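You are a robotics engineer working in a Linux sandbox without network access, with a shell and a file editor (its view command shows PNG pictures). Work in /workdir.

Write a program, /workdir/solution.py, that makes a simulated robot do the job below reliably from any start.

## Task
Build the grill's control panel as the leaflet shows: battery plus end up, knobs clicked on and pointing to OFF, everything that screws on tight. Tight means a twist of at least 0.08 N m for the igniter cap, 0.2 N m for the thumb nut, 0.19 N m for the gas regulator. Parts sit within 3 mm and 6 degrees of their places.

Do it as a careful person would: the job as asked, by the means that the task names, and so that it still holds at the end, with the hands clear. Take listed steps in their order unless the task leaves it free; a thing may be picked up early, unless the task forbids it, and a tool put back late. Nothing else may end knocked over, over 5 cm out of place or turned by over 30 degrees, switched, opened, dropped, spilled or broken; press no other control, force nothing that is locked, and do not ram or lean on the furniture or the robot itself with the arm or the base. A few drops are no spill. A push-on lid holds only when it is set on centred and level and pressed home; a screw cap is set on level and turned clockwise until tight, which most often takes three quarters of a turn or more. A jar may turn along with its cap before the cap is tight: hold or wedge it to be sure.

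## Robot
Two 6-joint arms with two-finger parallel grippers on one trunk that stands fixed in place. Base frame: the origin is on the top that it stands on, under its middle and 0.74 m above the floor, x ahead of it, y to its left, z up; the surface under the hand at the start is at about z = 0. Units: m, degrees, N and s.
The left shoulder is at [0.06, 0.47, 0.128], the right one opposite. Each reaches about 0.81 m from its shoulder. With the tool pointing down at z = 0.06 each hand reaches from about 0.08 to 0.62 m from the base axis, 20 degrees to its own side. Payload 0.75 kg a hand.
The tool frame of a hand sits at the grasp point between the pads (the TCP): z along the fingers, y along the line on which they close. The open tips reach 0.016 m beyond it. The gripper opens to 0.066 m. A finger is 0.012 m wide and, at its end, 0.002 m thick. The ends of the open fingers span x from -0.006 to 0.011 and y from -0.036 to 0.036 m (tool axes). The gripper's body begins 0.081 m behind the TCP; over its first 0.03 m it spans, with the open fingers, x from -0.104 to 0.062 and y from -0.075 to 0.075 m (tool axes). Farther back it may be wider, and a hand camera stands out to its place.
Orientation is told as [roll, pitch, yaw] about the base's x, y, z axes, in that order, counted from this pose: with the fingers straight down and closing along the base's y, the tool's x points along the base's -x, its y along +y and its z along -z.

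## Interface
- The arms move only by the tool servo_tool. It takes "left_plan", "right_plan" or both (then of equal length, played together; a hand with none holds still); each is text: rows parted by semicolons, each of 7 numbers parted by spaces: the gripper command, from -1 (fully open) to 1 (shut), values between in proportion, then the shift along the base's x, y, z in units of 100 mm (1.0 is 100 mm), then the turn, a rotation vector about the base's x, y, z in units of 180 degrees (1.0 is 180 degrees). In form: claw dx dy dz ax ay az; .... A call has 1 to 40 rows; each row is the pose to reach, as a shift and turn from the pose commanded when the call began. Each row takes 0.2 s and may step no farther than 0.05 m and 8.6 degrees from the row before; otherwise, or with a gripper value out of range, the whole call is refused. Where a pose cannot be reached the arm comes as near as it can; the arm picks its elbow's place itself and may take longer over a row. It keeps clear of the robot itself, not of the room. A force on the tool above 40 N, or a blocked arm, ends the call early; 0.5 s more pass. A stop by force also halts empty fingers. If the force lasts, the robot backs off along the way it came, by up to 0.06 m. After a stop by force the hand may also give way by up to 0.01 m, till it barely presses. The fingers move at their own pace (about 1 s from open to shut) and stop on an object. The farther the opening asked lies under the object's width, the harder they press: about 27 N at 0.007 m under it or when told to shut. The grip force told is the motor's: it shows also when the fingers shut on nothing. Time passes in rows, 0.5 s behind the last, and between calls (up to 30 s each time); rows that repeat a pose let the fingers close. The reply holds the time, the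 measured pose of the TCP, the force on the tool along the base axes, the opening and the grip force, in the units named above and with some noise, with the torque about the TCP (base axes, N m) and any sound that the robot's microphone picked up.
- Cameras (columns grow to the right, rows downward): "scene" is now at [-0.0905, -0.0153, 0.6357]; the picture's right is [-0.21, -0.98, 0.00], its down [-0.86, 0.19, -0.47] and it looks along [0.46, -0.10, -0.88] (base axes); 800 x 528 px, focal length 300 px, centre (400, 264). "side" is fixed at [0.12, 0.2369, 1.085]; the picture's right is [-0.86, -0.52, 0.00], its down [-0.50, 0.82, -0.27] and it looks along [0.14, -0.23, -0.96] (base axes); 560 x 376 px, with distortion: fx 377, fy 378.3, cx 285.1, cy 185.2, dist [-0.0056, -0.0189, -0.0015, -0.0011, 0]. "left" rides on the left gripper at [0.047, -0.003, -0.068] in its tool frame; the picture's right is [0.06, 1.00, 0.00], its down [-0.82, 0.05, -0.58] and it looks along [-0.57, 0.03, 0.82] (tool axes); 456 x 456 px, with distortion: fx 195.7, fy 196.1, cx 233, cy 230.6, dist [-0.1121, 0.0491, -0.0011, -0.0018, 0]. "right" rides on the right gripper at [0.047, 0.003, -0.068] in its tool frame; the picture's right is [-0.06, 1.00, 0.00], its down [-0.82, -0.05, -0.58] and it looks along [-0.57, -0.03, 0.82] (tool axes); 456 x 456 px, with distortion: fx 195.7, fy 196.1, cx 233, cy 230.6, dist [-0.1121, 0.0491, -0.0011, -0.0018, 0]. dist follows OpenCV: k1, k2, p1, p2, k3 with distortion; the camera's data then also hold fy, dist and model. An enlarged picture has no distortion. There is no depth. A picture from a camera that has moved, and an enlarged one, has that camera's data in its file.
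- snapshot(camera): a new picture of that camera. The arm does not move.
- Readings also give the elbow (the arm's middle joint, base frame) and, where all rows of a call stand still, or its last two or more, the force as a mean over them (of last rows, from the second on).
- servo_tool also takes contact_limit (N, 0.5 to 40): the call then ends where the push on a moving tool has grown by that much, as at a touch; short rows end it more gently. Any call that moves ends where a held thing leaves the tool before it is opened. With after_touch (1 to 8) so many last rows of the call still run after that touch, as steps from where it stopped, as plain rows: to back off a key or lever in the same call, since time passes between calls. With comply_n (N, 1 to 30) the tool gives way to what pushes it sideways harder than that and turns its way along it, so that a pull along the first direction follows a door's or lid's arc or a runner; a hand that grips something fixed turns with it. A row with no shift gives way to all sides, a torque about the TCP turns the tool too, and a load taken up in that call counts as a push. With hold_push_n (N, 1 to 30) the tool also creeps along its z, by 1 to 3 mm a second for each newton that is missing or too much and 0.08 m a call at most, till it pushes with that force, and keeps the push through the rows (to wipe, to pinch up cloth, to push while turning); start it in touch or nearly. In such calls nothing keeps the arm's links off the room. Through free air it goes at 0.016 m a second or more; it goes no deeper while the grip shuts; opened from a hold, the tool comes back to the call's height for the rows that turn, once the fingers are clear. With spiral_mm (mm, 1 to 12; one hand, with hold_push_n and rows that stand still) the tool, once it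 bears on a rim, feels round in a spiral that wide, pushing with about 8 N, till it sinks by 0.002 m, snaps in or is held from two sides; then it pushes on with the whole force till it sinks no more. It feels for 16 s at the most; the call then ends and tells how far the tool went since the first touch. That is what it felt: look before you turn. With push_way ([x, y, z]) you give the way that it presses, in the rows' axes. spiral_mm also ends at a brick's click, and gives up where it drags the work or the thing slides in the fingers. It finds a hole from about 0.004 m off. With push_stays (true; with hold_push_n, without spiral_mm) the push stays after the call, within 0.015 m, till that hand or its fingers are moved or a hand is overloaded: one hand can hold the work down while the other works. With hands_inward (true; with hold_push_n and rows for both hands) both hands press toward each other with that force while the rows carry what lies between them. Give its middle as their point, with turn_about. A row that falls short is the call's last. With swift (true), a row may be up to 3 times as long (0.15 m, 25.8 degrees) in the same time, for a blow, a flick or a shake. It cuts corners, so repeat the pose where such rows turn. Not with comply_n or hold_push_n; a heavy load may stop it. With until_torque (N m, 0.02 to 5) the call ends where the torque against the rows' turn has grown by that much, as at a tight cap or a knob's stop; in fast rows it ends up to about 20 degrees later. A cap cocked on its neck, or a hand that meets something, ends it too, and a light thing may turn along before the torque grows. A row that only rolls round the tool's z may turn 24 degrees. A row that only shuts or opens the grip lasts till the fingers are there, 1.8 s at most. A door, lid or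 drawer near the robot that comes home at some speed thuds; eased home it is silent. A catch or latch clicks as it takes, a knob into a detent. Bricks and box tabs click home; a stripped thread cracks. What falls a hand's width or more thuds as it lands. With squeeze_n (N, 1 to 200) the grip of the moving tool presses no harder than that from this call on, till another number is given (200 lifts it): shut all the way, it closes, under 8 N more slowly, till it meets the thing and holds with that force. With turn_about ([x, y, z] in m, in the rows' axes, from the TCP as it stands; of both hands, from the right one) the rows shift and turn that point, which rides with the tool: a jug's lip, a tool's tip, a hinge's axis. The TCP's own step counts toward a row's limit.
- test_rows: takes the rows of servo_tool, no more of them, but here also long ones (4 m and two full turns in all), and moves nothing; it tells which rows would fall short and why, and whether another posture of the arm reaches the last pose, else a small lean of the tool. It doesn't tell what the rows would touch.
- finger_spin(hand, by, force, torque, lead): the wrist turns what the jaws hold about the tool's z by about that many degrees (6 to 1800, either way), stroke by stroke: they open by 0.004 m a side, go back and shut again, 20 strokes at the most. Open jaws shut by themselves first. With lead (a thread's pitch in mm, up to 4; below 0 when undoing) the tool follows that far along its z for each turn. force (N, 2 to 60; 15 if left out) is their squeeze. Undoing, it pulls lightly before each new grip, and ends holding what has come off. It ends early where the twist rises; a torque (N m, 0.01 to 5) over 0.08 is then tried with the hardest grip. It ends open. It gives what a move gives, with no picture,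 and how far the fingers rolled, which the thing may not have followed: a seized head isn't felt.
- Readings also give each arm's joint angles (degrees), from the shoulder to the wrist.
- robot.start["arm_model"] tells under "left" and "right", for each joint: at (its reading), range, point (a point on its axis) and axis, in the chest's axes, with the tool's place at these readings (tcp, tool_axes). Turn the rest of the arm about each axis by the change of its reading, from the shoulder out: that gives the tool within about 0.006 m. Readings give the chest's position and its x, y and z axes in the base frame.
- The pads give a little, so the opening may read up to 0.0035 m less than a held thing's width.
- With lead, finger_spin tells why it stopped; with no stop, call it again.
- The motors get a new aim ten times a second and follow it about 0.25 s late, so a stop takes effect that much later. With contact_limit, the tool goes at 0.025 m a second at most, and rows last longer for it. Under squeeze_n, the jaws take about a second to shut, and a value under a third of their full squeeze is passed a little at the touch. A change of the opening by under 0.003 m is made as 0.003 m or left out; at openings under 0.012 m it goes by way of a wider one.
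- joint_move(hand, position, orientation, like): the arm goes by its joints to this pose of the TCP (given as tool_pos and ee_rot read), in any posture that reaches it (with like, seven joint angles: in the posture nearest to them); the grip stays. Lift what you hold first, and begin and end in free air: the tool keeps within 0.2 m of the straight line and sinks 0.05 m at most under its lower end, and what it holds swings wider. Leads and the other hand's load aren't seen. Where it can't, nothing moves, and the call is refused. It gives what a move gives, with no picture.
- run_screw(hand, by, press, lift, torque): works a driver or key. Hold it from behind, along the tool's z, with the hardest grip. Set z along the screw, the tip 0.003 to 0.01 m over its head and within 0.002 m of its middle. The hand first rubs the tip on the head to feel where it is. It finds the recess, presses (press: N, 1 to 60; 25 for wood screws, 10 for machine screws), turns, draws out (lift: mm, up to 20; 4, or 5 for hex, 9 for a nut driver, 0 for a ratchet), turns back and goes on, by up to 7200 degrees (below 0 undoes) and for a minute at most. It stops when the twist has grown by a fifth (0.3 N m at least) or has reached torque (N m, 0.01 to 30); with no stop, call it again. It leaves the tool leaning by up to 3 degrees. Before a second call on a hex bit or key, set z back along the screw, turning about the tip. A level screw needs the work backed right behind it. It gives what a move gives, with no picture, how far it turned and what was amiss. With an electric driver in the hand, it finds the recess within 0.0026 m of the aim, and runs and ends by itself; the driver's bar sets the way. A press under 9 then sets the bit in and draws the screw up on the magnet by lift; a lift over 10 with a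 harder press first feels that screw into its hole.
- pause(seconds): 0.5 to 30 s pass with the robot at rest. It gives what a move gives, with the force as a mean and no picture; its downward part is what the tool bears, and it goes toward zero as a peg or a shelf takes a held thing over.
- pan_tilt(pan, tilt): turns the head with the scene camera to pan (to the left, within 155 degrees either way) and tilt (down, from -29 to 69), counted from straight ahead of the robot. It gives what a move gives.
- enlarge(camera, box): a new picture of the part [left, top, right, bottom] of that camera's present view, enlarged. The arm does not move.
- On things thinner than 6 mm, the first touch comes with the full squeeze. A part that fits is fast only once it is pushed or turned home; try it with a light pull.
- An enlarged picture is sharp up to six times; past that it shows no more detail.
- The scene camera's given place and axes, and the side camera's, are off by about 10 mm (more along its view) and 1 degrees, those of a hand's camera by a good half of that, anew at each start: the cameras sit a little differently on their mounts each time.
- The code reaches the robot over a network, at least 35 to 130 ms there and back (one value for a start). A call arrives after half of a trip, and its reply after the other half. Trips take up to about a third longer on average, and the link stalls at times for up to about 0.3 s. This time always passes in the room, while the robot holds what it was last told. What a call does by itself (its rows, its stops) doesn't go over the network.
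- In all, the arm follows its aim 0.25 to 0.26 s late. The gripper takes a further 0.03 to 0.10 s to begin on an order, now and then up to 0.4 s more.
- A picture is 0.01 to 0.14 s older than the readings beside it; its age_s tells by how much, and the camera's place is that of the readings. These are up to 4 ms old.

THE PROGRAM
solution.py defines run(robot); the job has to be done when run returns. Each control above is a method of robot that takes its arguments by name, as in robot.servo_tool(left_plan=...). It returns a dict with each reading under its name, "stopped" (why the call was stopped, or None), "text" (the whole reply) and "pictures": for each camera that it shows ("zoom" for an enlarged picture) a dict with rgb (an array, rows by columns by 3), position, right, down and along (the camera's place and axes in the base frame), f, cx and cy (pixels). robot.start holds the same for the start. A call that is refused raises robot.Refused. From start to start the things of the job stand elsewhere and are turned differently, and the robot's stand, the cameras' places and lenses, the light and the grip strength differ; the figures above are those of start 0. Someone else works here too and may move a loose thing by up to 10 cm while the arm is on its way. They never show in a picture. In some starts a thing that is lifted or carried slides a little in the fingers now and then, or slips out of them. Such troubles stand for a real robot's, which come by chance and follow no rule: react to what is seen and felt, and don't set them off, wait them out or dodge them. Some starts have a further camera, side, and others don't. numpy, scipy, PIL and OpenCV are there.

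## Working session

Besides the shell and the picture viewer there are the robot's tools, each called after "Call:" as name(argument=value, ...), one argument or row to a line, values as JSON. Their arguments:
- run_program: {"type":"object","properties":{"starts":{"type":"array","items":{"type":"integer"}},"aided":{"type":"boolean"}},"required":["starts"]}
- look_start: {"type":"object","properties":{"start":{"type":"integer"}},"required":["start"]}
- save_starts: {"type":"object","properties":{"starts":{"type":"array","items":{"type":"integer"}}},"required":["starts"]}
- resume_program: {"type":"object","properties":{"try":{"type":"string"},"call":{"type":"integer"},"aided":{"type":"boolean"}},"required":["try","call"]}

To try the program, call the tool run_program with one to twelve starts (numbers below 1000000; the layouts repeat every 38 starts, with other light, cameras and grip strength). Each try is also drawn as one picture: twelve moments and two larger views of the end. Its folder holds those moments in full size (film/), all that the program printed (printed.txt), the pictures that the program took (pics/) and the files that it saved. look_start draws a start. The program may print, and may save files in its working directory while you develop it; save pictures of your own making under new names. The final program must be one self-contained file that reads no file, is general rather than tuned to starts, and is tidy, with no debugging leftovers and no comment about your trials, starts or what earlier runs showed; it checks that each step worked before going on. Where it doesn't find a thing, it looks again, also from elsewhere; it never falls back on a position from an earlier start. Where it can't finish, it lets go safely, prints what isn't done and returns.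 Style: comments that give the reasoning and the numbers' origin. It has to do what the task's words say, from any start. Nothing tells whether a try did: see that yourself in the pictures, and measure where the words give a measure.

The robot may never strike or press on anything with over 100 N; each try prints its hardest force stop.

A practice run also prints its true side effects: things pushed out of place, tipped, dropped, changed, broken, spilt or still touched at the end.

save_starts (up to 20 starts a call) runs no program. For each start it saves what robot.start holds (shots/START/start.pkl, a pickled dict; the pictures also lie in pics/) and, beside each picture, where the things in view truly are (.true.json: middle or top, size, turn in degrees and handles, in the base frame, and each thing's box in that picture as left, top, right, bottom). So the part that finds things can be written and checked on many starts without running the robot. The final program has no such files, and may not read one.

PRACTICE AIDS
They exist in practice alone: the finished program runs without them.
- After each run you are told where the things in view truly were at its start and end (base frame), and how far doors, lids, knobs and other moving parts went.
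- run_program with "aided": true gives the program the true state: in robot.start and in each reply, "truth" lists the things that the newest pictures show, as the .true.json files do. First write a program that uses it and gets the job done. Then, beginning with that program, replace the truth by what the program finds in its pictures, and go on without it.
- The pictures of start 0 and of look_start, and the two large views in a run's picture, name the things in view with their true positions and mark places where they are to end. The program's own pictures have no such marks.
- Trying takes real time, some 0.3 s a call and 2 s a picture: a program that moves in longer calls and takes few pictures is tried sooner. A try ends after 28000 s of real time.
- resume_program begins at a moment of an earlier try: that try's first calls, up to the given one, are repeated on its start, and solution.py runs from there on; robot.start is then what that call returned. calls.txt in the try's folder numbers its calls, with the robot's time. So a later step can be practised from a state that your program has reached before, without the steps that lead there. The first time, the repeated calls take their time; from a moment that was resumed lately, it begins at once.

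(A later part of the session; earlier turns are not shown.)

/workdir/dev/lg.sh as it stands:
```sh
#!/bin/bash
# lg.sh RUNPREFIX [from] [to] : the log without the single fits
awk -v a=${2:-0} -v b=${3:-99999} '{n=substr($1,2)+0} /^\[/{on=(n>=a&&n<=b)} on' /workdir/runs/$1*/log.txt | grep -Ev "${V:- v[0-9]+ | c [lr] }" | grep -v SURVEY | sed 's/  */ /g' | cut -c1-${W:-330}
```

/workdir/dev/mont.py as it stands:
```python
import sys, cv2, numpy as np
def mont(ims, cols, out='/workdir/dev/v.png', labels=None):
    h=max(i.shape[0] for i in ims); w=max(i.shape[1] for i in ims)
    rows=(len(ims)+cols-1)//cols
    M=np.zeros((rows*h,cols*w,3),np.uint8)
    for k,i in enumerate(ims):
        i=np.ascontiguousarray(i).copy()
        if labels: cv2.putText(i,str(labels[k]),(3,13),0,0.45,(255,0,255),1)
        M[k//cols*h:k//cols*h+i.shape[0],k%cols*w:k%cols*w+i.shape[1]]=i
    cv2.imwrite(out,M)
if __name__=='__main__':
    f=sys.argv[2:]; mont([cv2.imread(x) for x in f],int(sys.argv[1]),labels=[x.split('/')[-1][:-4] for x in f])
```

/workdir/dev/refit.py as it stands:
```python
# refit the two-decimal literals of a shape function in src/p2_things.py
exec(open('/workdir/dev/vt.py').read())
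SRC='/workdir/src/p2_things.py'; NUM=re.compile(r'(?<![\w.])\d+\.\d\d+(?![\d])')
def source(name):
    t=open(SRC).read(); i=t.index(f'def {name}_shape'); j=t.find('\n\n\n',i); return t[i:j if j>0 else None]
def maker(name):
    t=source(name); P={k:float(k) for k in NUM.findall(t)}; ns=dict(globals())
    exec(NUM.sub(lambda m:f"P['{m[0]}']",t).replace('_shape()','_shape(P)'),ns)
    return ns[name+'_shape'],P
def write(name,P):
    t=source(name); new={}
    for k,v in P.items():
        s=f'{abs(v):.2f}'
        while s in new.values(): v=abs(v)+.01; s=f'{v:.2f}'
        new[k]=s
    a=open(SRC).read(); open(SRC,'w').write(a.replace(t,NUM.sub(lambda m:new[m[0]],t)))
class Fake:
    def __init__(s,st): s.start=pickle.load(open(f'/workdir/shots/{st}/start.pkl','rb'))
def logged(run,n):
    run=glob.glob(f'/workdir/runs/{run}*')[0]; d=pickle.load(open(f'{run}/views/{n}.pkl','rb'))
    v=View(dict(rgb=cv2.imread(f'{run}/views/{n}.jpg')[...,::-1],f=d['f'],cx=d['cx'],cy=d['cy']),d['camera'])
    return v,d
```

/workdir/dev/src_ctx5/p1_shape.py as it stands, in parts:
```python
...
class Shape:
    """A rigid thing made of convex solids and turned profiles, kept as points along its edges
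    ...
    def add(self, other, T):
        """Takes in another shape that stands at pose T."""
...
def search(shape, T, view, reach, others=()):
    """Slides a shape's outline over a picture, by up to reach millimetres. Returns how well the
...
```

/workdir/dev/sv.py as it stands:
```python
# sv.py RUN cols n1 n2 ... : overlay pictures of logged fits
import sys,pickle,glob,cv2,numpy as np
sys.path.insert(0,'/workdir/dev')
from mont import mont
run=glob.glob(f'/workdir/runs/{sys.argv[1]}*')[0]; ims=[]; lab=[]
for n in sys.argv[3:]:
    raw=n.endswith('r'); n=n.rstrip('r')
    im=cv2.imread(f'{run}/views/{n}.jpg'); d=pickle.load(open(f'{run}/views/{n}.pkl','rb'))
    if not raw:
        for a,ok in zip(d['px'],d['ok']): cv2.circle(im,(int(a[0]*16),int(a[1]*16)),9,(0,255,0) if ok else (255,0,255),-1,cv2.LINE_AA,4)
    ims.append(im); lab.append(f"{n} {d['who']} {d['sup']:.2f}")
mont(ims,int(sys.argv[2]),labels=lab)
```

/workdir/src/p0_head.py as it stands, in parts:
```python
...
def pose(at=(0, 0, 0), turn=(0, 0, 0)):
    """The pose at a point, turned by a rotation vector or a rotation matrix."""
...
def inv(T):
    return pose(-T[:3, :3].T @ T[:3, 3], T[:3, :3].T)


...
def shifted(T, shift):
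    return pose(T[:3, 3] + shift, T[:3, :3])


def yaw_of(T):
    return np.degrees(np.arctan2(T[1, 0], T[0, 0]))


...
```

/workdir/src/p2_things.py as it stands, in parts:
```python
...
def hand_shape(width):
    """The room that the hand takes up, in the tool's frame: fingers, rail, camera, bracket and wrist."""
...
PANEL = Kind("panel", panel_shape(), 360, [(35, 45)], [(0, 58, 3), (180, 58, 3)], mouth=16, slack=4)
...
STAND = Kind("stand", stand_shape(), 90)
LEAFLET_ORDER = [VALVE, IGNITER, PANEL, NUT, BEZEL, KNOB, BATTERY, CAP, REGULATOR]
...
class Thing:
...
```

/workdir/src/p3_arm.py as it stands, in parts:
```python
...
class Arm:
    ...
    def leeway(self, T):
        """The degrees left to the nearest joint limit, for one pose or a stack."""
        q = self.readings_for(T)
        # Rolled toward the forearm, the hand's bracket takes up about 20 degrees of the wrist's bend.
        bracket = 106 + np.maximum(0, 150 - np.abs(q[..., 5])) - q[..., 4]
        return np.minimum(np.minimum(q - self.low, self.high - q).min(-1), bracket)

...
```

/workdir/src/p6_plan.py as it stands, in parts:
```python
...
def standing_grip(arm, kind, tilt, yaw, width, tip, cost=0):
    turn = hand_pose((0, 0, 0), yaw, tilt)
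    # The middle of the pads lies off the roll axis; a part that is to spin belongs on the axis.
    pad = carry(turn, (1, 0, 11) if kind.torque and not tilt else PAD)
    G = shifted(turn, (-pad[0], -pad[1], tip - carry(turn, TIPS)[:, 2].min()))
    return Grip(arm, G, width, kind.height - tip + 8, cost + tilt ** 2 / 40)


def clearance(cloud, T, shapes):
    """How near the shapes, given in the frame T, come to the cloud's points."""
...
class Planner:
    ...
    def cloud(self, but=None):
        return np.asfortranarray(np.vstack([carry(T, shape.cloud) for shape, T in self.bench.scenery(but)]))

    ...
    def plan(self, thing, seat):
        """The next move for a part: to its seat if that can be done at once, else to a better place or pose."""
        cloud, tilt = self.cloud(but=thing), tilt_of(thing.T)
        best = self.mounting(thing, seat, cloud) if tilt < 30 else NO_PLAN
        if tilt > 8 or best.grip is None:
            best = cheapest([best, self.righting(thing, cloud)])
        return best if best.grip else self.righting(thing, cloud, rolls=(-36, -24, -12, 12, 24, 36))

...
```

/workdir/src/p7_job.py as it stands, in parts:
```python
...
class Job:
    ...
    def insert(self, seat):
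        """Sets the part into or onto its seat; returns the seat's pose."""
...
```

View /workdir/dev/v.png

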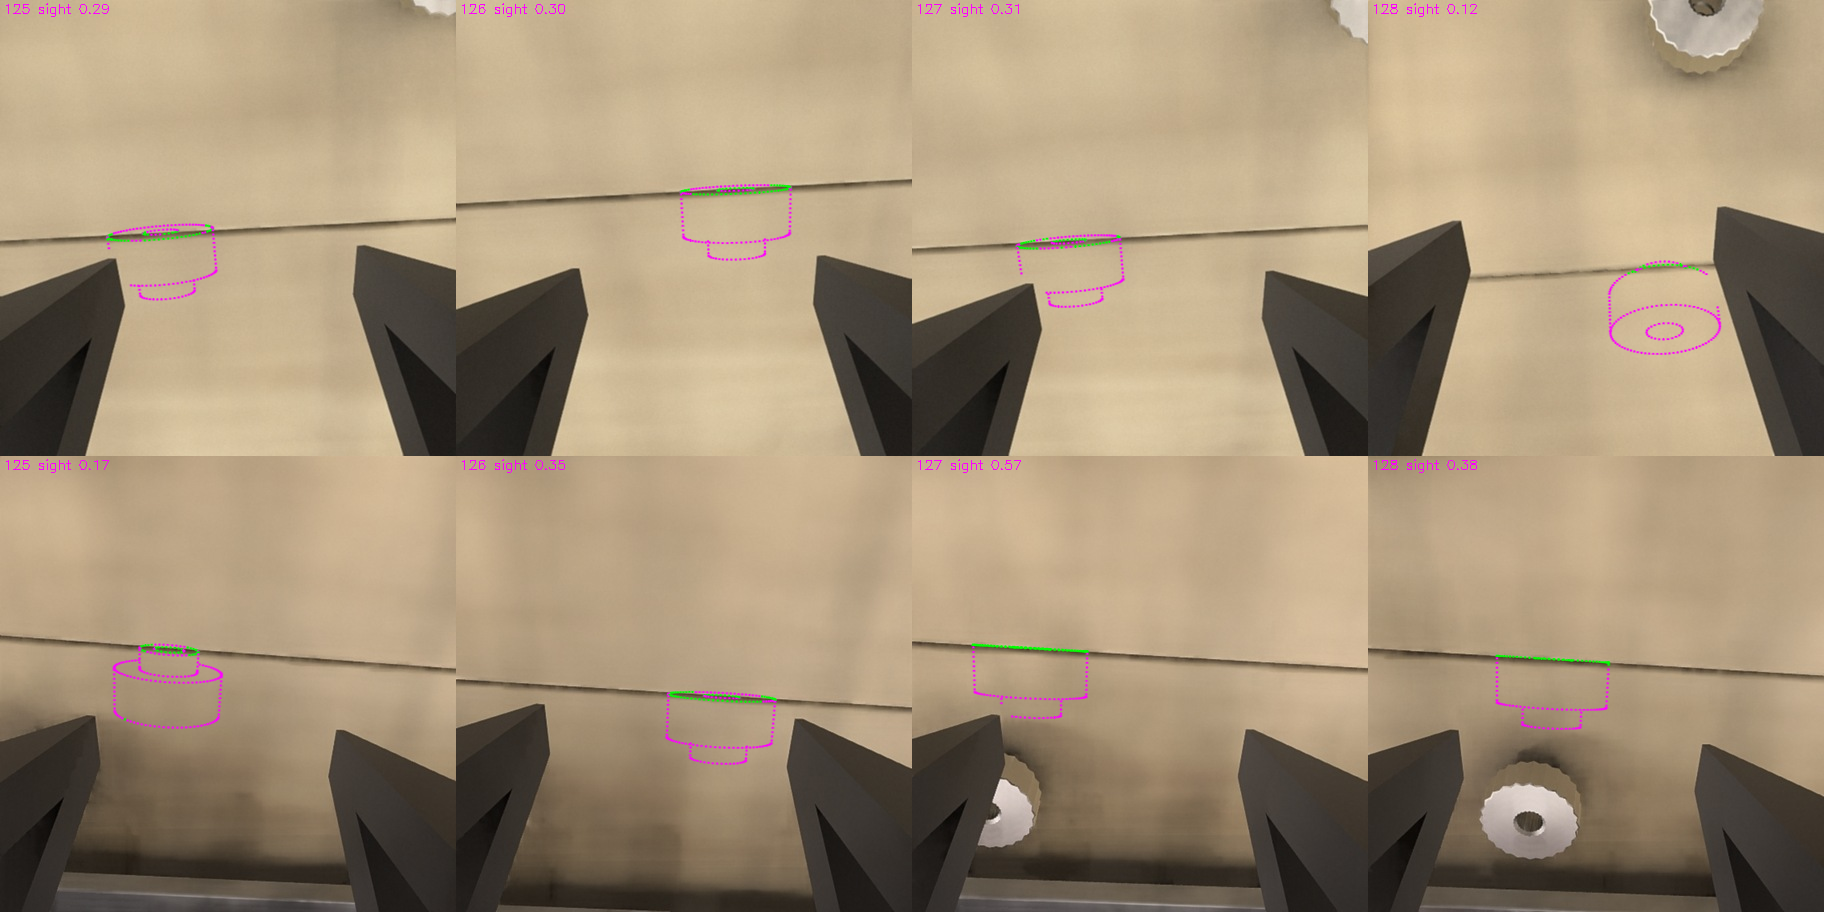

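```bash
cd /workdir && V=" v[0-9]+ |riddles|stops so far': '[0-9a-zA-Z ,]*'}$" W=190 dev/lg.sh 037_start4 885 902; echo ...; V=" v[0-9]+ |riddles|stops so far': '[0-9a-zA-Z ,]*'}$" W=190 dev/lg.sh 037_start4 1196 1202; echo ...; V=" v[0-9]+ |riddles|stops so far': '[0-9a-zA-Z ,]*'}$" W=190 dev/lg.sh 037_start4 1630 1647; echo ...; V=" v[0-9]+ |riddles|stops so far': '[0-9a-zA-Z ,]*'}$" W=290 dev/lg.sh 037_start4 1800 1815
```

```text
[886] PICK valve left final True cost 20.42 w 23.5 [539. 423.6 1.2] tilt 0.14 q [ -5.4 31.5 81.9 0.1 66.5 -35. ]
[887] c l 1 at [533.5 422.8 110.2] cmd-read [-35.3 6.4 -46.6 4.4 -9.2 6.6] F [ 0.1 -1.2 -3.7] w 43.9 el 100.4
[888] c l 17 at [538.7 432. 97.1] cmd-read [-36.8 4.2 -60.7 8.9 4.7 -1.4] F [1.2 0.6 3.6] w 43.9 el 76.4
[890] c l 2 at [539.8 431.3 86.2] cmd-read [-36.8 3.1 -60.6 9. 4.7 -2. ] F [0.7 0.2 3.3] w 43.9 el 76.5
[891] c l 6 at [540.5 430.2 36.6] cmd-read [-37.3 2.9 -59.9 9. 4.6 -1.7] F [ 1.5 -0.1 2.5] w 43.9 el 80.5
[893] c l 2 at [539.7 429.4 31. ] cmd-read [-35.6 3.4 -48.1 8.6 3.1 -1.7] F [ 9.9 -0.9 -1.9] w 43.9 el 81.6
[894] c l 2 at [539.9 429.3 32.2] cmd-read [-35.9 4.5 -47. 8.5 2.9 -1.7] F [ 8.4 -1. -3.1] w 43.9 el 81.7
[895] c l 1 at [539.8 429.3 32.4] cmd-read [-35.8 4.5 -47.2 8.5 2.9 -1.4] F [ 9.9 -1.1 -0.3] w 23.1 el 81.7
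[896] c l 4 at [538.1 429.4 40. ] cmd-read [-32.2 4.2 -41.9 8.4 2.2 -1.3] F [ 0.9 -0.4 -5.3] w 23.1 el 81.3
[897] held True [-0. 0.1 -0.1 -0.1 -0.1 -0.1] w 23.1 true-est [-0. 5.2 1.5] 0
[897] picked w 23.1 F 32.6 hold-nominal [-0. 0.1 -0.1 -0.1 -0.1 -0.1]
[897] ALIGN [67. -0. 20.] q [-60.4 26.6 86.4 0.1 67. 120.6]
[898] c l 32 at [257.4 69.8 134.4] cmd-read [-38.2 5.4 -58.1 -11. -0.4 -1.8] F [ 1.3 -3.5 2.3] w 23.1 el 81.2
[899] held True [ 0.4 0.2 1.6 -0.1 -1.2 -0.1] w 23.1 true-est [-1.6 -1.3 2. ] 1
[901] c l 8 at [292.5 72. 78.7] cmd-read [-38.5 5.5 -62.3 -10.5 -0.4 -1.6] F [-0.3 -0.2 0.8] w 5.9 el 84.9
[901] SETBACK the left arm fell short: stopped in row 8 (left hand): the held thing left the tool; the commanded pose is now the measured one TRUE [68. 6. 51.] foot 20 yaw 0 tilt 0
[901] RECOVER
[901] SETDOWN [359.9 419.9 0. ] tilt 0.29
[902] c l 15 at [357.1 422.9 64.4] cmd-read [-39. 5.3 -69.3 -7. -6.9 -1.5] F [-0.1 -0.5 3.5] w 5.9 el 125.3
...
[1197] c r 2 at [ 80.4 -219.4 38.5] cmd-read [ -0.2 1. -10.5 -0.8 1. 0.6] F [0.9 0.9 2.9] w 44.1 el 139.6
[1198] c r 2 at [ 80. -218.9 23.3] cmd-read [-0.4 1. -9.3 -0.9 1. 0.6] F [0.4 0.4 2.2] w 44.1 el 140.7
[1200] c r 2 at [ 79.4 -219.2 22. ] cmd-read [ 0.3 1. -10.7 -0.9 0.9 0.6] F [0.5 0.7 3.2] w 44.1 el 140.8
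[1201] c r 1 at [ 79.1 -219.3 21.9] cmd-read [ 0.6 1.1 -10.6 -0.8 0.9 0.6] F [0.8 0.2 7.6] w 23.7 el 140.9
[1202] c r 4 at [ 77.9 -220.3 31.3] cmd-read [ 3.2 6. -4.6 0.6 0. 0.3] F [-1. -1.6 -1.2] w 0.0 el 140.0
[1202] SETBACK the right arm fell short: stopped in row 4 (right hand): the held thing left the tool; the commanded pose is now the measured one TRUE [ 360. -219. 8.] foot 0 yaw -67 tilt 0
[1202] RECOVER
...
[1631] c r 4 at [288.7 66. 126.1] cmd-read [ 5.6 7.1 28.3 -1.7 -29.3 168.2] F [-0.6 -1.7 0.9] w 32.1 el 45.2
[1632] held True [ 1.3 -0.1 -1. -0.1 0.2 0.2] w 32.1 true-est [ 1.7 0.4 -0.7] 1
[1633] c r 5 at [289.8 67.2 111. ] cmd-read [ 4.9 7.4 27.7 -1.3 -27.9 168.2] F [2. 3.3 3.1] w 32.1 el 46.7
[1634] c r 8 at [288.7 67.4 112.7] cmd-read [ 6.4 6.7 41.1 -1.1 -30.3 168.2] F [4. 9.4 0.6] w 32.1 el 46.5
[1635] c r 6 at [290.2 66.4 116.5] cmd-read [ 5.5 7.4 41.3 -2.4 -31.2 167.9] F [4.1 9.4 1.4] w 32.1 el 47.1
[1636] c r 5 at [290.1 67.4 116.2] cmd-read [ 3.9 7.6 26.3 -1.6 -28.4 168.5] F [-1. -1.9 2.1] w 32.1 el 46.1
[1636] hover [ 0.9 0.2 20.5 0. -0.2 -0.1]
[1636] aligned [ 0.9 0.2 20.5 0. -0.2 -0.1] hold-nominal [ 1.3 -0.1 -1. -0.1 0.2 0.2] TRUE [ 66. 0. 102.] foot 88 yaw 0 tilt 1
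[1637] c r 5 at [289.3 67. 103.4] cmd-read [ 3.5 8.3 29.1 -1.1 -28.3 168.4] F [-0.4 -0.4 1.1] w 32.1 el 48.3
[1638] c r 4 at [289.5 67.9 96.8] cmd-read [ 4.6 7.2 32. -1.6 -29.5 168.2] F [ 5.6 10.3 6.9] w 32.1 el 49.7
[1639] c r 2 at [289.4 67.7 96.6] cmd-read [ 4.7 7.4 29.7 -1.8 -29.8 168.2] F [4.6 9.5 8.9] w 32.1 el 50.5
[1639] lowered -1.05 [ 0.3 0.7 0.9 0.4 -0.3 -0.1] F [4.6 9.5 8.9]
[1640] c r 2 at [289.4 67.7 96.7] cmd-read [ 4.9 8. 29.7 -2.1 -30. 168.1] F [2.9 5.9 6.5] w 32.1 el 50.5
[1641] c r 5 at [289.3 67.3 95.8] cmd-read [ 5. 8.4 30.6 -3.7 -32.6 167.4] F [ 1.8 3.7 16.6] w 32.1 el 54.6
[1641] pushed z 94.89 F [ 1.8 3.7 16.6]
[1642] c r 2 at [289. 67.2 95.3] cmd-read [ 5.3 8.5 31.1 -3.4 -32.6 167.5] F [ 1.8 1.5 17.5] w 32.1 el 54.7
[1643] c r 5 at [289.4 67.6 94.4] cmd-read [ 4.9 8.1 32. -4.3 -34.4 167.1] F [ 2.4 2. 26.8] w 32.1 el 57.1
[1643] pushed z 93.39 F [ 2.4 2. 26.8]
[1644] c r 2 at [289.5 67.6 94.4] cmd-read [ 4.8 8.1 32. -4.3 -34.6 167.1] F [ 1.5 0.5 26. ] w 32.1 el 57.1
[1645] c r 1 at [289.4 67.5 94.7] cmd-read [ 4.9 8.2 31.7 -4.3 -34.4 167.1] F [ 0.1 -0.4 0.3] w 43.3 el 57.2
[1646] c r 5 at [288.2 63.4 79.8] cmd-read [ 6.2 12. 78.8 -5.1 -35.8 167. ] F [ -4.5 -10.2 -0.6] w 43.3 el 61.1
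[1646] SETBACK the right arm fell short: stopped in row 3 (right hand): the force on the tool passed its limit at 40 N (the readings are from after the stop); the commanded pose is now the m
[1646] RECOVER
[1647] c r 19 at [ 323.7 -508.7 271.7] cmd-read [ 1.7 6.7 72.1 -10.8 1.9 170.3] F [ 6.9 -0.5 3.2] w 43.3 el 99.4
...
[1800] c r 2 at [289. 6.3 91.1] cmd-read [ 9.5 14.1 103.4 -6.8 1.1 53.7] F [0.9 3.3 1.2] w 37.6 el 61.5
[1801] c r 1 at [288.9 6.1 91.1] cmd-read [ 9.6 14.3 103.4 -6.7 1.1 53.7] F [-0.3 -2.6 0.5] w 27.9 el 61.5
[1802] c r 2 at [288.6 6.1 91.1] cmd-read [ 9.9 14.3 103.4 -6.5 1.5 51.8] F [-1.2 -2.3 0.3] w 27.9 el 61.5
[1802] tighten [0.0, 0.27] w 27.9 walk [-0.4 -0.6] TRUE [133. -1. 77.] foot 62 yaw -108 tilt 1
[1803] c r 2 at [288.5 6. 91.1] cmd-read [ 9.3 14.6 103.4 -6.6 1.5 53.2] F [-3.4 -9.3 -0.7] w 27.9 el 61.5
[1804] c r 1 at [288.6 6.4 91.1] cmd-read [ 9.2 14.2 103.4 -6.7 1.4 53.5] F [-0.6 -2.2 0.3] w 39.1 el 61.4
[1805] c r 5 at [288.2 6.3 113. ] cmd-read [ 9.9 15.1 118.7 -5.5 0.4 53.7] F [ 1.2 2.2 -4.9] w 39.1 el 57.8
[1807] inspected [ 0.4 -1.3 -2. 0.4 0.1 -0. ] misfit 0.38
[1807] MOUNTED igniter cap TRUE [133. -1. 77.] foot 62 yaw -107 tilt 0
[1807] STATE 15 t None
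[1808] c r 16 at [ 319.8 -513.2 260.3] cmd-read [ 7.9 12.7 101.8 -3.2 6.2 53.6] F [ 5.7 -1.4 1.7] w 39.1 el 103.2
[1810] PICK regulator left final False cost 151.76 w 46 [ 43.9 333.5 -2.2] tilt 0.23 q [-74.2 -6.8 145.5 -15.1 68.9 -20.3]
[1811] c l 1 at [308.9 521.6 263.2] cmd-read [-33.9 2.9 -51.5 9.3 -1.5 -50.3] F [ 0.8 -1.4 0.3] w 65.9 el 102.8
[1812] c l 13 at [ 58. 331.6 99.8] cmd-read [-36.9 3.5 -74.4 -14.1 11.1 -48.3] F [ 1.2 -0.1 3. ] w 65.9 el 139.0
[1813] c l 5 at [ 51.9 334.2 102.3] cmd-read [-35.6 1.8 -95.4 -13.9 11.2 -48.5] F [ 0.1 -0.7 3.6] w 65.9 el 139.6
[1813] SETBACK the left arm fell short: out of reach 
[1813] RECOVER
[1814] c l 12 at [308.8 520.9 257.6] cmd-read [-29.4 1.9 -89.8 9.2 -2.4 -50.6] F [-4.1 -1.8 -3.6] w 65.9 el 103.7
```

```bash
cd /workdir && cat > dev/st.py <<'EOF'
# load a saved state offline
exec(open('/workdir/dev/refit.py').read())
KINDS={k.name:k for k in LEAFLET_ORDER+[STAND]}
def load(path):
    d=pickle.load(open('/workdir/runs/'+path,'rb'))
    class R: start=d['start']
    j=Job(R); b=j.bench
    b.manifold,b.leaflet=d['manifold'],d['leaflet']; b.loose=[Thing(KINDS[n],T) for n,T in d['loose']]; b.mounted=[Thing(KINDS[n],T) for n,T in d['mounted']]
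    for t in b.mounted: b.work=Shape().add(b.work,pose()).add(t.kind.shape,t.T)
    for a,v in zip(b.arms,d['arms']): a.__dict__.update(v)
    b.head.told,b.head.mount=d['head']
    return j
EOF
cat > dev/t47.py <<'EOF'
exec(open('/workdir/dev/st.py').read())
j=load('037_start10/state4.pkl'); b=j.bench; P=j.planner
print(b.manifold[:3,3],yaw_of(b.manifold),b.leaflet[:3,3],yaw_of(b.leaflet))
for t in b.loose: print(t.kind.name,t.T[:3,3],round(yaw_of(t.T)))
th=[t for t in b.loose if t.kind is PANEL][0]; cloud=P.cloud(but=th)
for arm in b.arms:
  for way in PANEL.grips:
    for tilt in (-30,-15,0,15,30):
        g=standing_grip(arm,PANEL,tilt,*way); T=th.T@g.G; S=b.manifold@PANEL.seats[0]@g.G
        print(arm.side,way[0],tilt,'start lee',arm.leeway(T).round(1),arm.leeway(shifted(T,Z*g.clear)).round(1),'room',round(clearance(cloud,T,[hand_shape(66)]),1),'| end',arm.leeway(S).round(1),arm.leeway(shifted(S,Z*26)).round(1),round(clearance(cloud,S,[hand_shape(66)]),1))
print(P.plan(th,PANEL.seats[0]))
EOF
OMP_NUM_THREADS=1 python3 dev/t47.py; ls runs/037_start10/film
```

```text
[351.65 133.25   0.  ] -89.88850043075986 [466.59 192.32   3.18] -92.41344734924913
igniter cap [ 267.06 -177.5     0.03] 0
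stand [ 347.33 -131.23   -0.14] 0
bezel [235.73 -41.87   1.05] 0
knob [181.83  56.68   0.85] -123
knob [166.44 -94.7    0.93] 101
knob [ 348.99 -221.71    0.31] -17
panel [483.74 154.63   0.52] 88
thumb nut [ 414.42 -230.72    0.31] 0
battery [ 472.52 -115.1     0.23] 0
bezel [167.06 149.73   1.21] 0
thumb nut [194.85 225.09   0.23] 0
bezel [480.85 409.27   0.26] 0
regulator [254.02 492.64  -1.68] 0
left 0 -30 start lee -1.9 -5.4 room -14.9 | end 30.2 33.9 -1.1
left 0 -15 start lee 19.7 19.5 room -14.5 | end 29.2 29.2 14.7
left 0 0 start lee 28.0 29.2 room -13.1 | end 24.8 24.8 17.0
left 0 15 start lee 33.2 34.7 room -14.9 | end 21.1 21.1 14.8
left 0 30 start lee 35.3 37.1 room -14.2 | end 18.2 14.3 9.6
left 180 -30 start lee 35.3 37.0 room -14.2 | end 0.3 -2.5 3.5
left 180 -15 start lee 32.8 34.3 room -14.9 | end 19.8 16.4 14.8
left 180 0 start lee 27.2 28.4 room -13.3 | end 25.2 25.2 17.0
left 180 15 start lee 18.5 17.6 room -14.5 | end 29.7 29.7 15.2
left 180 30 start lee -6.6 -12.0 room -14.9 | end 29.7 33.5 8.8
right 0 -30 start lee -18.8 -18.8 room -14.9 | end -19.7 -21.3 -1.1
right 0 -15 start lee -18.8 -18.8 room -14.5 | end -18.8 -18.8 14.7
right 0 0 start lee -18.8 -18.8 room -13.1 | end -18.8 -18.8 17.0
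right 0 15 start lee -18.8 -18.8 room -14.9 | end -6.1 -18.8 14.8
right 0 30 start lee -18.8 -18.8 room -14.2 | end 18.4 18.4 9.6
right 180 -30 start lee -18.8 -18.8 room -14.2 | end 18.1 18.1 3.5
right 180 -15 start lee -18.8 -18.8 room -14.9 | end -18.8 -18.8 14.8
right 180 0 start lee -18.8 -18.8 room -13.3 | end -18.8 -18.8 17.0
right 180 15 start lee -18.8 -18.8 room -14.5 | end -18.8 -18.8 15.2
right 180 30 start lee -18.8 -18.8 room -14.9 | end -18.8 -18.8 8.8
Plan(cost=inf, grip=None, start=None, end=None, final=False)
00_0s.png
01_151s.png
02_360s.png
03_509s.png
04_545s.png
05_578s.png
06_610s.png
07_638s.png
08_646s.png
09_675s.png
10_683s.png
11_704s.png
```

```bash
cd /workdir && for r in runs/03[457]_start*; do python3 - $r <<'EOF'
import sys,pickle,numpy as np,re
r=sys.argv[1]
try: d=pickle.load(open(r+'/state0.pkl','rb'))
except Exception: sys.exit()
T=np.linalg.inv(d['manifold'])@d['leaflet']; l=[x for x in open(r+'/log.txt') if 'spot_leaflet' in x][0].split()
print(r[5:],T[:3,3].round(),np.degrees(np.arctan2(T[1,0],T[0,0])).round(),l[1],l[4:6],'base',d['leaflet'][:3,3].round(),np.degrees(np.arctan2(d['leaflet'][1,0],d['leaflet'][0,0])).round())
EOF
done; n=$(grep spot_leaflet runs/037_start10/log.txt | awk '{print substr($2,2)}'); python3 dev/sv.py 037_start10 2 $n ${n}r
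```

```text
034_start1 [-70. 269.   6.] 3.0 v3 ['0.95', '872'] base [605. -24.   6.] -90.0
034_start2 [104. 212.   4.] 5.0 v3 ['0.95', '934'] base [ 529. -192.    4.] -86.0
034_start3 [ 25. 228.   7.] 1.0 v3 ['0.96', '872'] base [585. -11.   7.] -90.0
034_start4 [  4. 250.   7.] 4.0 v3 ['0.94', '872'] base [544. 125.   7.] -87.0
034_start5 [108. 214.   7.] 0.0 v3 ['0.96', '872'] base [558. -41.   7.] -92.0
034_start6 [ 20. 251.   7.] -1.0 v3 ['0.96', '872'] base [543. -26.   7.] -92.0
034_start7 [121. 254.   8.] 2.0 v3 ['0.95', '872'] base [595. -74.   8.] -87.0
034_start8 [-53. 237.   6.] -0.0 v3 ['0.94', '872'] base [586. -32.   6.] -93.0
035_start10 [-59. 115.   4.] -3.0 v3 ['0.39', '1019'] base [467. 192.   4.] -93.0
035_start11 [ 62. 257.   7.] 2.0 v3 ['0.94', '872'] base [578.  62.   7.] -89.0
035_start13 [ 93. 265.   7.] 1.0 v3 ['0.95', '872'] base [ 593. -105.    7.] -87.0
035_start14 [-12. 230.   3.] -0.0 v3 ['0.93', '872'] base [562.  56.   3.] -91.0
035_start17 [-101.  244.    9.] -7.0 v3 ['0.94', '872'] base [583. 126.   9.] -98.0
035_start9 [-57. 231.   7.] 0.0 v3 ['0.93', '872'] base [588. 128.   7.] -89.0
037_start10 [-59. 115.   3.] -3.0 v3 ['0.39', '1019'] base [467. 192.   3.] -92.0
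037_start11 [ 62. 257.   7.] 2.0 v3 ['0.94', '872'] base [578.  62.   7.] -89.0
037_start12 [-70. 266.   8.] -5.0 v3 ['0.95', '872'] base [584. 119.   8.] -90.0
037_start2 [103. 212.   4.] 5.0 v3 ['0.95', '934'] base [ 530. -191.    4.] -86.0
037_start4 [  4. 250.   7.] 4.0 v3 ['0.95', '872'] base [544. 125.   7.] -87.0
037_start6 [ 20. 251.   7.] -1.0 v3 ['0.96', '872'] base [544. -26.   7.] -92.0
037_start8 [-53. 237.   6.] -0.0 v3 ['0.94', '872'] base [586. -32.   6.] -93.0
037_start9 [-58. 231.   7.] 0.0 v3 ['0.93', '872'] base [588. 128.   7.] -89.0
```

View /workdir/dev/v.png

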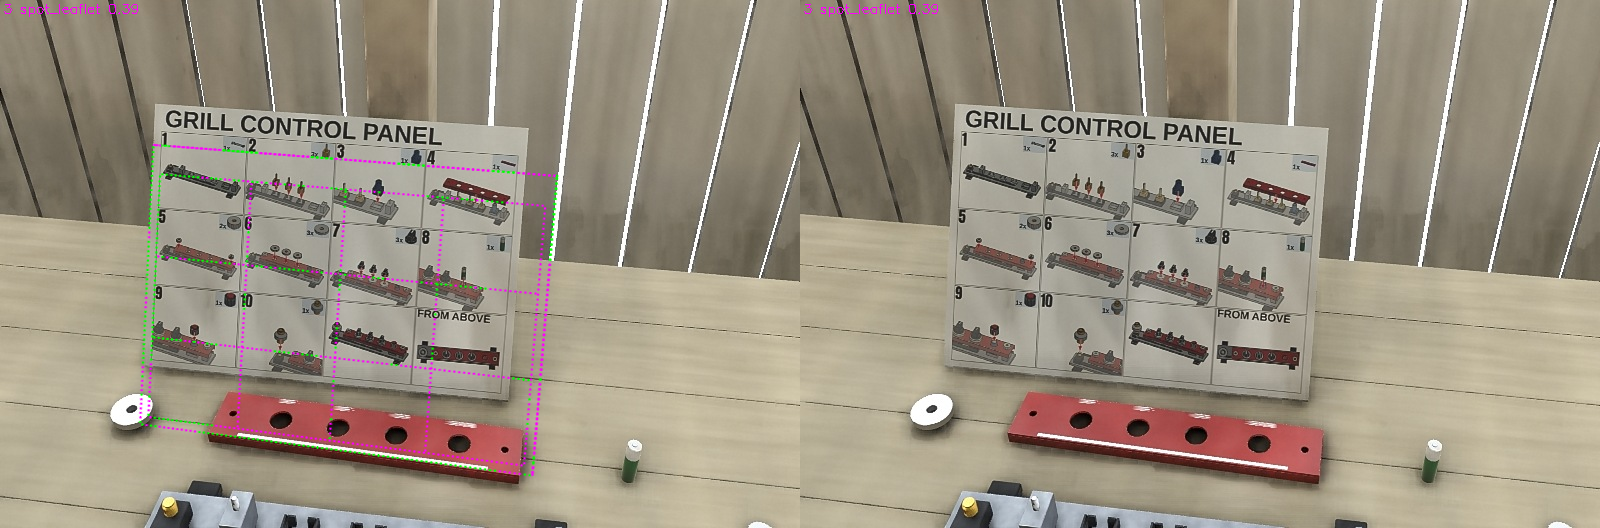

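```bash
cd /workdir && cat > dev/t48.py <<'EOF'
import sys,glob,re,numpy as np,collections
num=lambda s:np.array(re.findall(r'-?\d+\.?\d*',s),float)
seat={'valve':20,'ignit':20,'panel':45,'thumb':59,'bezel':53,'knob ':67.7,'batte':30,'regul':40,'cap':62}
R=collections.defaultdict(list); J=collections.defaultdict(list)
for f in sorted(sum([glob.glob(f'/workdir/runs/{a}*/log.txt') for a in sys.argv[1:]],[])):
    kind=None;bias=0; L=open(f).read().splitlines()
    for i,l in enumerate(L):
        if 'PICK' in l: kind=l.split('PICK ')[1][:5]; kind='cap' if 'igniter cap' in l else kind; bias=0
        if 'aligned' in l and 'TRUE' in l:
            a=num(l.split('aligned')[1].split('hold')[0]); foot=float(l.split('foot ')[1].split()[0]); bias=a[2]-(foot-seat[kind])
        if 'lowered' in l: R[kind].append(round(num(l.split('lowered')[1])[3]-bias,1))
for k,v in R.items(): print(k,*sorted(v))
EOF
python3 dev/t48.py 034 037
```

```text
valve -1.8 -1.0 -1.0 -0.8 -0.7 -0.7 -0.5 -0.5 -0.4 -0.4 -0.4 -0.4 -0.4 -0.3 -0.3 -0.3 -0.3 -0.3 -0.3 -0.3 -0.2 -0.2 -0.2 -0.2 -0.1 -0.1 -0.1 -0.1 -0.1 0.0 -0.0 0.0 0.1 0.1 0.1 0.2 0.2 0.2 0.3 0.3 0.4 0.5 0.5 0.6 0.7 1.1 1.7 9.2 9.5 9.8 10.0 10.3
ignit -1.0 -0.8 -0.7 -0.4 -0.4 -0.4 -0.4 -0.3 -0.2 -0.1 0.0 0.3 6.5 6.8 9.2
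panel -7.8 -3.4 -2.8 -1.9 -1.3 -1.0 -0.9 -0.9 -0.8 -0.6 -0.3 8.5
thumb 2.7 3.1 4.3 4.5 5.1 5.1 5.1 5.3 5.3 5.4 5.5 5.5 5.6 5.6 5.8 5.8 5.9 5.9 6.1 6.1 6.2 6.5 9.3 10.5
bezel -1.3 -0.9 -0.6 -0.6 -0.5 -0.3 -0.3 -0.2 -0.2 -0.1 0.0 -0.0 0.1 0.2 0.3 0.9 1.0 1.0 1.0 1.1 1.2 1.2 1.2 1.2 1.3 1.3 1.3 1.5 1.6 1.6 1.8 1.9 4.6 4.9 4.9 5.2 6.0 9.9 10.2 10.9 10.9 11.9 12.3 12.6 12.6 13.0 13.1 13.2 13.3 13.4 14.3 15.4 15.8 16.3 17.5 18.6
knob  0.2 0.2 0.4 0.7 0.7 0.7 0.8 0.8 1.0 1.0 1.0 1.2 1.3 1.4 1.4 1.5 1.5 1.5 1.5 1.5 1.6 1.6 1.6 1.7 1.7 1.7 1.7 1.8 1.8 2.1 2.2 2.3 5.4 11.8 12.1 12.6 12.7 13.0
batte -2.2 -2.1 -1.9 -1.6 -1.0 -0.9 -0.9 -0.7 -0.5 -0.5 -0.5 -0.5 0.0 0.0 0.3 0.3 4.5 7.1 29.3 33.4 39.9 40.0 41.6
cap 2.9 3.1 3.3 3.5 3.6 3.9 4.0 4.2 5.0 8.8 8.9
regul 3.8 4.3 4.5 4.6 4.8 4.9 5.0 5.2 5.6 5.9
```

```bash
cd /workdir && V=" v[0-9]+ |riddles" W=190 dev/lg.sh 037_start10 412 423; cat > dev/t49.py <<'EOF'
import sys,glob,re,numpy as np,collections
num=lambda s:np.array(re.findall(r'-?\d+\.?\d*',s),float)
mouth={'valve':13,'ignit':10,'panel':16,'thumb':12,'bezel':30,'knob ':16,'batte':41,'regul':13,'cap':9.5}
rows=[]
for f in sorted(sum([glob.glob(f'/workdir/runs/{a}*/log.txt') for a in sys.argv[1:]],[])):
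    L=[l for l in open(f).read().splitlines() if '  ! ' not in l and not re.search(r' v\d+ ',l)]
    for i,l in enumerate(L):
        if 'PICK' in l: kind=l.split('PICK ')[1][:5]; kind='cap' if 'igniter cap' in l else kind
        if ' hover ' in l and 'aligned' in L[i+1]:
            g=num(l.split('hover')[1]); k=i-1; zs=[]
            while '  c ' in L[k]: zs.insert(0,num(L[k].split(' at ')[1])[2]); el=float(L[k].split()[-1]); k-=1
            rows.append((el,kind,np.round(np.array(zs)-zs[-1]+g[2]-mouth[kind]-3,1),round(np.hypot(*g[:2]),1)))
for r in sorted(rows,key=lambda r:r[0]): print(*r)
EOF
python3 dev/t49.py 037 | awk 'NR<=45 || NR%4==0'
```

```text
[412] c l 1 at [247.7 330.4 48.7] cmd-read [ 0.7 -0.4 -6.9 1. 0.1 0.2] F [ 0.1 -1.7 5.2] w 19.7 el 139.5
[413] c l 4 at [247.8 331.3 57. ] cmd-read [ 3.7 -3.3 0.3 0.5 -0.7 -0.1] F [ 1.4 -0.4 -5. ] w 19.7 el 138.8
[414] held True [-0.5 0. 0.1 -0. 0.3 -0.5] w 19.7 true-est [ 1. -0.6 1.6] 0
[414] picked w 19.7 F 32.0 hold-nominal [-0.5 0. 0.1 -0. 0.3 -0.5]
[414] ALIGN [133. 0. 20.] q [ -58.1 44.6 51.4 0.2 84.2 -147.7]
[415] c l 19 at [351.9 35.3 162.9] cmd-read [ 0.3 -1.1 -1.7 -1.4 0.4 0.1] F [ 1.9 -2.6 3. ] w 19.7 el 49.2
[416] held True [-0.7 0.1 0.1 -0.1 0.1 -0.8] w 19.7 true-est [-0.2 0.5 2.3] 1
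[418] c l 8 at [353.5 3.3 86.4] cmd-read [ 0.9 -1.2 -3.1 -1.4 0.5 0.1] F [ 1. -1.2 3.9] w 19.7 el 46.5
[419] held True [-0.6 0. 0.2 -0.2 0.4 -0.5] w 19.7 true-est [0.1 0.7 0.7] 0
[420] c l 5 at [352.9 5.8 71.9] cmd-read [ 0.7 -1.9 5.5 -1.7 0.3 0.2] F [ 5.4 -8.9 1.3] w 19.7 el 49.4
[421] c l 8 at [352.6 6.4 75.9] cmd-read [ 0. -3.2 10.3 -2.3 0.1 0.1] F [ 6. -8.4 0.2] w 19.7 el 48.7
[422] c l 8 at [352.7 5.7 78.5] cmd-read [ 0.5 -3.2 12.5 -2.3 -0.4 -0.2] F [ 8. -13.2 1. ] w 19.7 el 48.7
[422] hover [-0.2 0.5 10.8 0.1 0.3 0.2]
[422] aligned [-0.2 0.5 10.8 0.1 0.3 0.2] hold-nominal [-0.6 0. 0.2 -0.2 0.4 -0.5] TRUE [133. 0. 57.] foot 31 yaw 1 tilt 0
[423] c l 7 at [353.3 5.4 73.9] cmd-read [-0.3 -3.2 -0.9 -1.5 0.3 -0.2] F [-1.5 1.6 1.5] w 19.7 el 50.3
[423] lowered 6.28 [ 0.9 -0.1 6.3 -0.3 -0.3 -0.2] F [-1.5 1.6 1.5]
32.7 batte [0.9 0.2 0.8] 0.3
38.3 knob  [ -1.6 -10.5   4.8  -5.   -1.7   6.5] 1.5
40.1 valve [-1.9 -5. ] 0.6
40.2 knob  [-3.8] 0.4
41.0 knob  [-4.5] 0.5
42.0 bezel [1.5] 0.4
42.0 bezel [1.] 0.6
42.7 ignit [-1.8 -2.9] 0.7
43.4 knob  [ 1.6 -4.8  0.9] 0.6
43.4 panel [-7.2 -5.9 -2. ] 0.3
44.2 batte [ 7.2 -0.8] 0.3
44.3 valve [-2.4  2.1 -1.1  1.8] 0.5
45.2 valve [-0.4 -1.5 -1. ] 0.1
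45.3 knob  [-4.1 -3.3 -0.4  2.7] 0.8
45.6 bezel [ 1.2  3.8 -2.4] 0.6
45.7 bezel [-0.5  0.6] 0.3
46.0 valve [-1.8  3.5 -3.3  5.4 -0.7] 0.6
46.7 knob  [-3.7 -2.   1.8  1.5] 0.9
48.6 valve [-8.8  3.8 -0.1  4.9] 0.7
49.0 bezel [-0.7] 0.2
49.4 ignit [-8.8 -4.8 -2.2] 0.5
51.5 valve [-0.6 -0.  -1.9] 0.8
51.7 knob  [-1.4] 0.6
53.4 batte [-7.8] 0.5
53.8 knob  [0.4] 0.2
54.0 ignit [-9.   2.1] 0.4
54.5 batte [-9.6 -2.5  1.4] 0.6
55.1 batte [-0.3  3.7 -1.4] 0.1
55.1 bezel [1.1 3.5] 0.3
58.1 batte [ 1. -3.] 0.7
58.2 knob  [-2.7  0.1] 0.2
58.7 cap [-1.7  1.6  3.  -1.6] 0.7
59.2 valve [-1.3] 0.1
59.2 valve [ 0.2 -1.3  1.5] 0.7
59.7 cap [-2.7 -2.5  1. ] 0.7
61.9 thumb [-0.9] 0.5
62.5 bezel [4.9 2.6] 0.4
63.0 ignit [-0.5 -3.7  1.   2.3  1.5] 0.8
64.0 valve [-5.2 -4.5  4.8  1. ] 0.9
64.1 thumb [ 1.6  3.3  0.8 -4.3  0.1] 0.9
64.6 knob  [ 0.5 -3.8  2.5  0.7 -1.5  1. ] 0.8
65.4 bezel [ 7.   0.9 -0.1] 0.5
66.0 valve [-5.8  0.3  4.8 -0.2] 0.9
67.4 batte [-1.] 0.4
68.8 cap [-0.8  0.  -2.5] 0.6
74.7 thumb [-3.2] 0.5
77.0 thumb [-0.4 -0.2] 0.7
79.4 valve [ 0.7 -0.8] 0.4
82.9 knob  [0.7 1.1] 0.4
84.4 valve [-1.2 -0.4  1.4 -3.   1.  -0.1] 1.1
87.1 valve [ 0.2 -0.3 -0.8 -1.2  1.2] 0.9
90.8 panel [-0.2 -1.5 -0.2  0.3 -1.7  2.7] 3.0
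92.8 panel [ 0.9 -0.2  0.9  0.1 -1.3 -0.7] 1.3
96.1 thumb [-0.  -0.3 -1.6] 0.8
98.5 batte [1.1 3.6 3.5 2.8 2.5] 1.1
99.1 valve [-1.4  0.4 -3.5] 0.6
99.7 batte [-0.4  0.3] 0.7
103.7 cap [ 0.6 -0.2] 0.4
104.9 knob  [ 0.9 -0.1] 0.6
107.0 knob  [-0.2  0.  -0.7  0.4] 0.2
108.4 thumb [-0.5  0.5 -1.3  0.1 -0.4] 0.8
110.4 valve [ 1.  -0.4 -0.6  0.7  0.8 -0.4] 0.6
113.4 valve [ 9.  -2.4  0.3  0.3  0. ] 1.1
125.2 regul [-0.3 -0.7  0.3] 0.4
```

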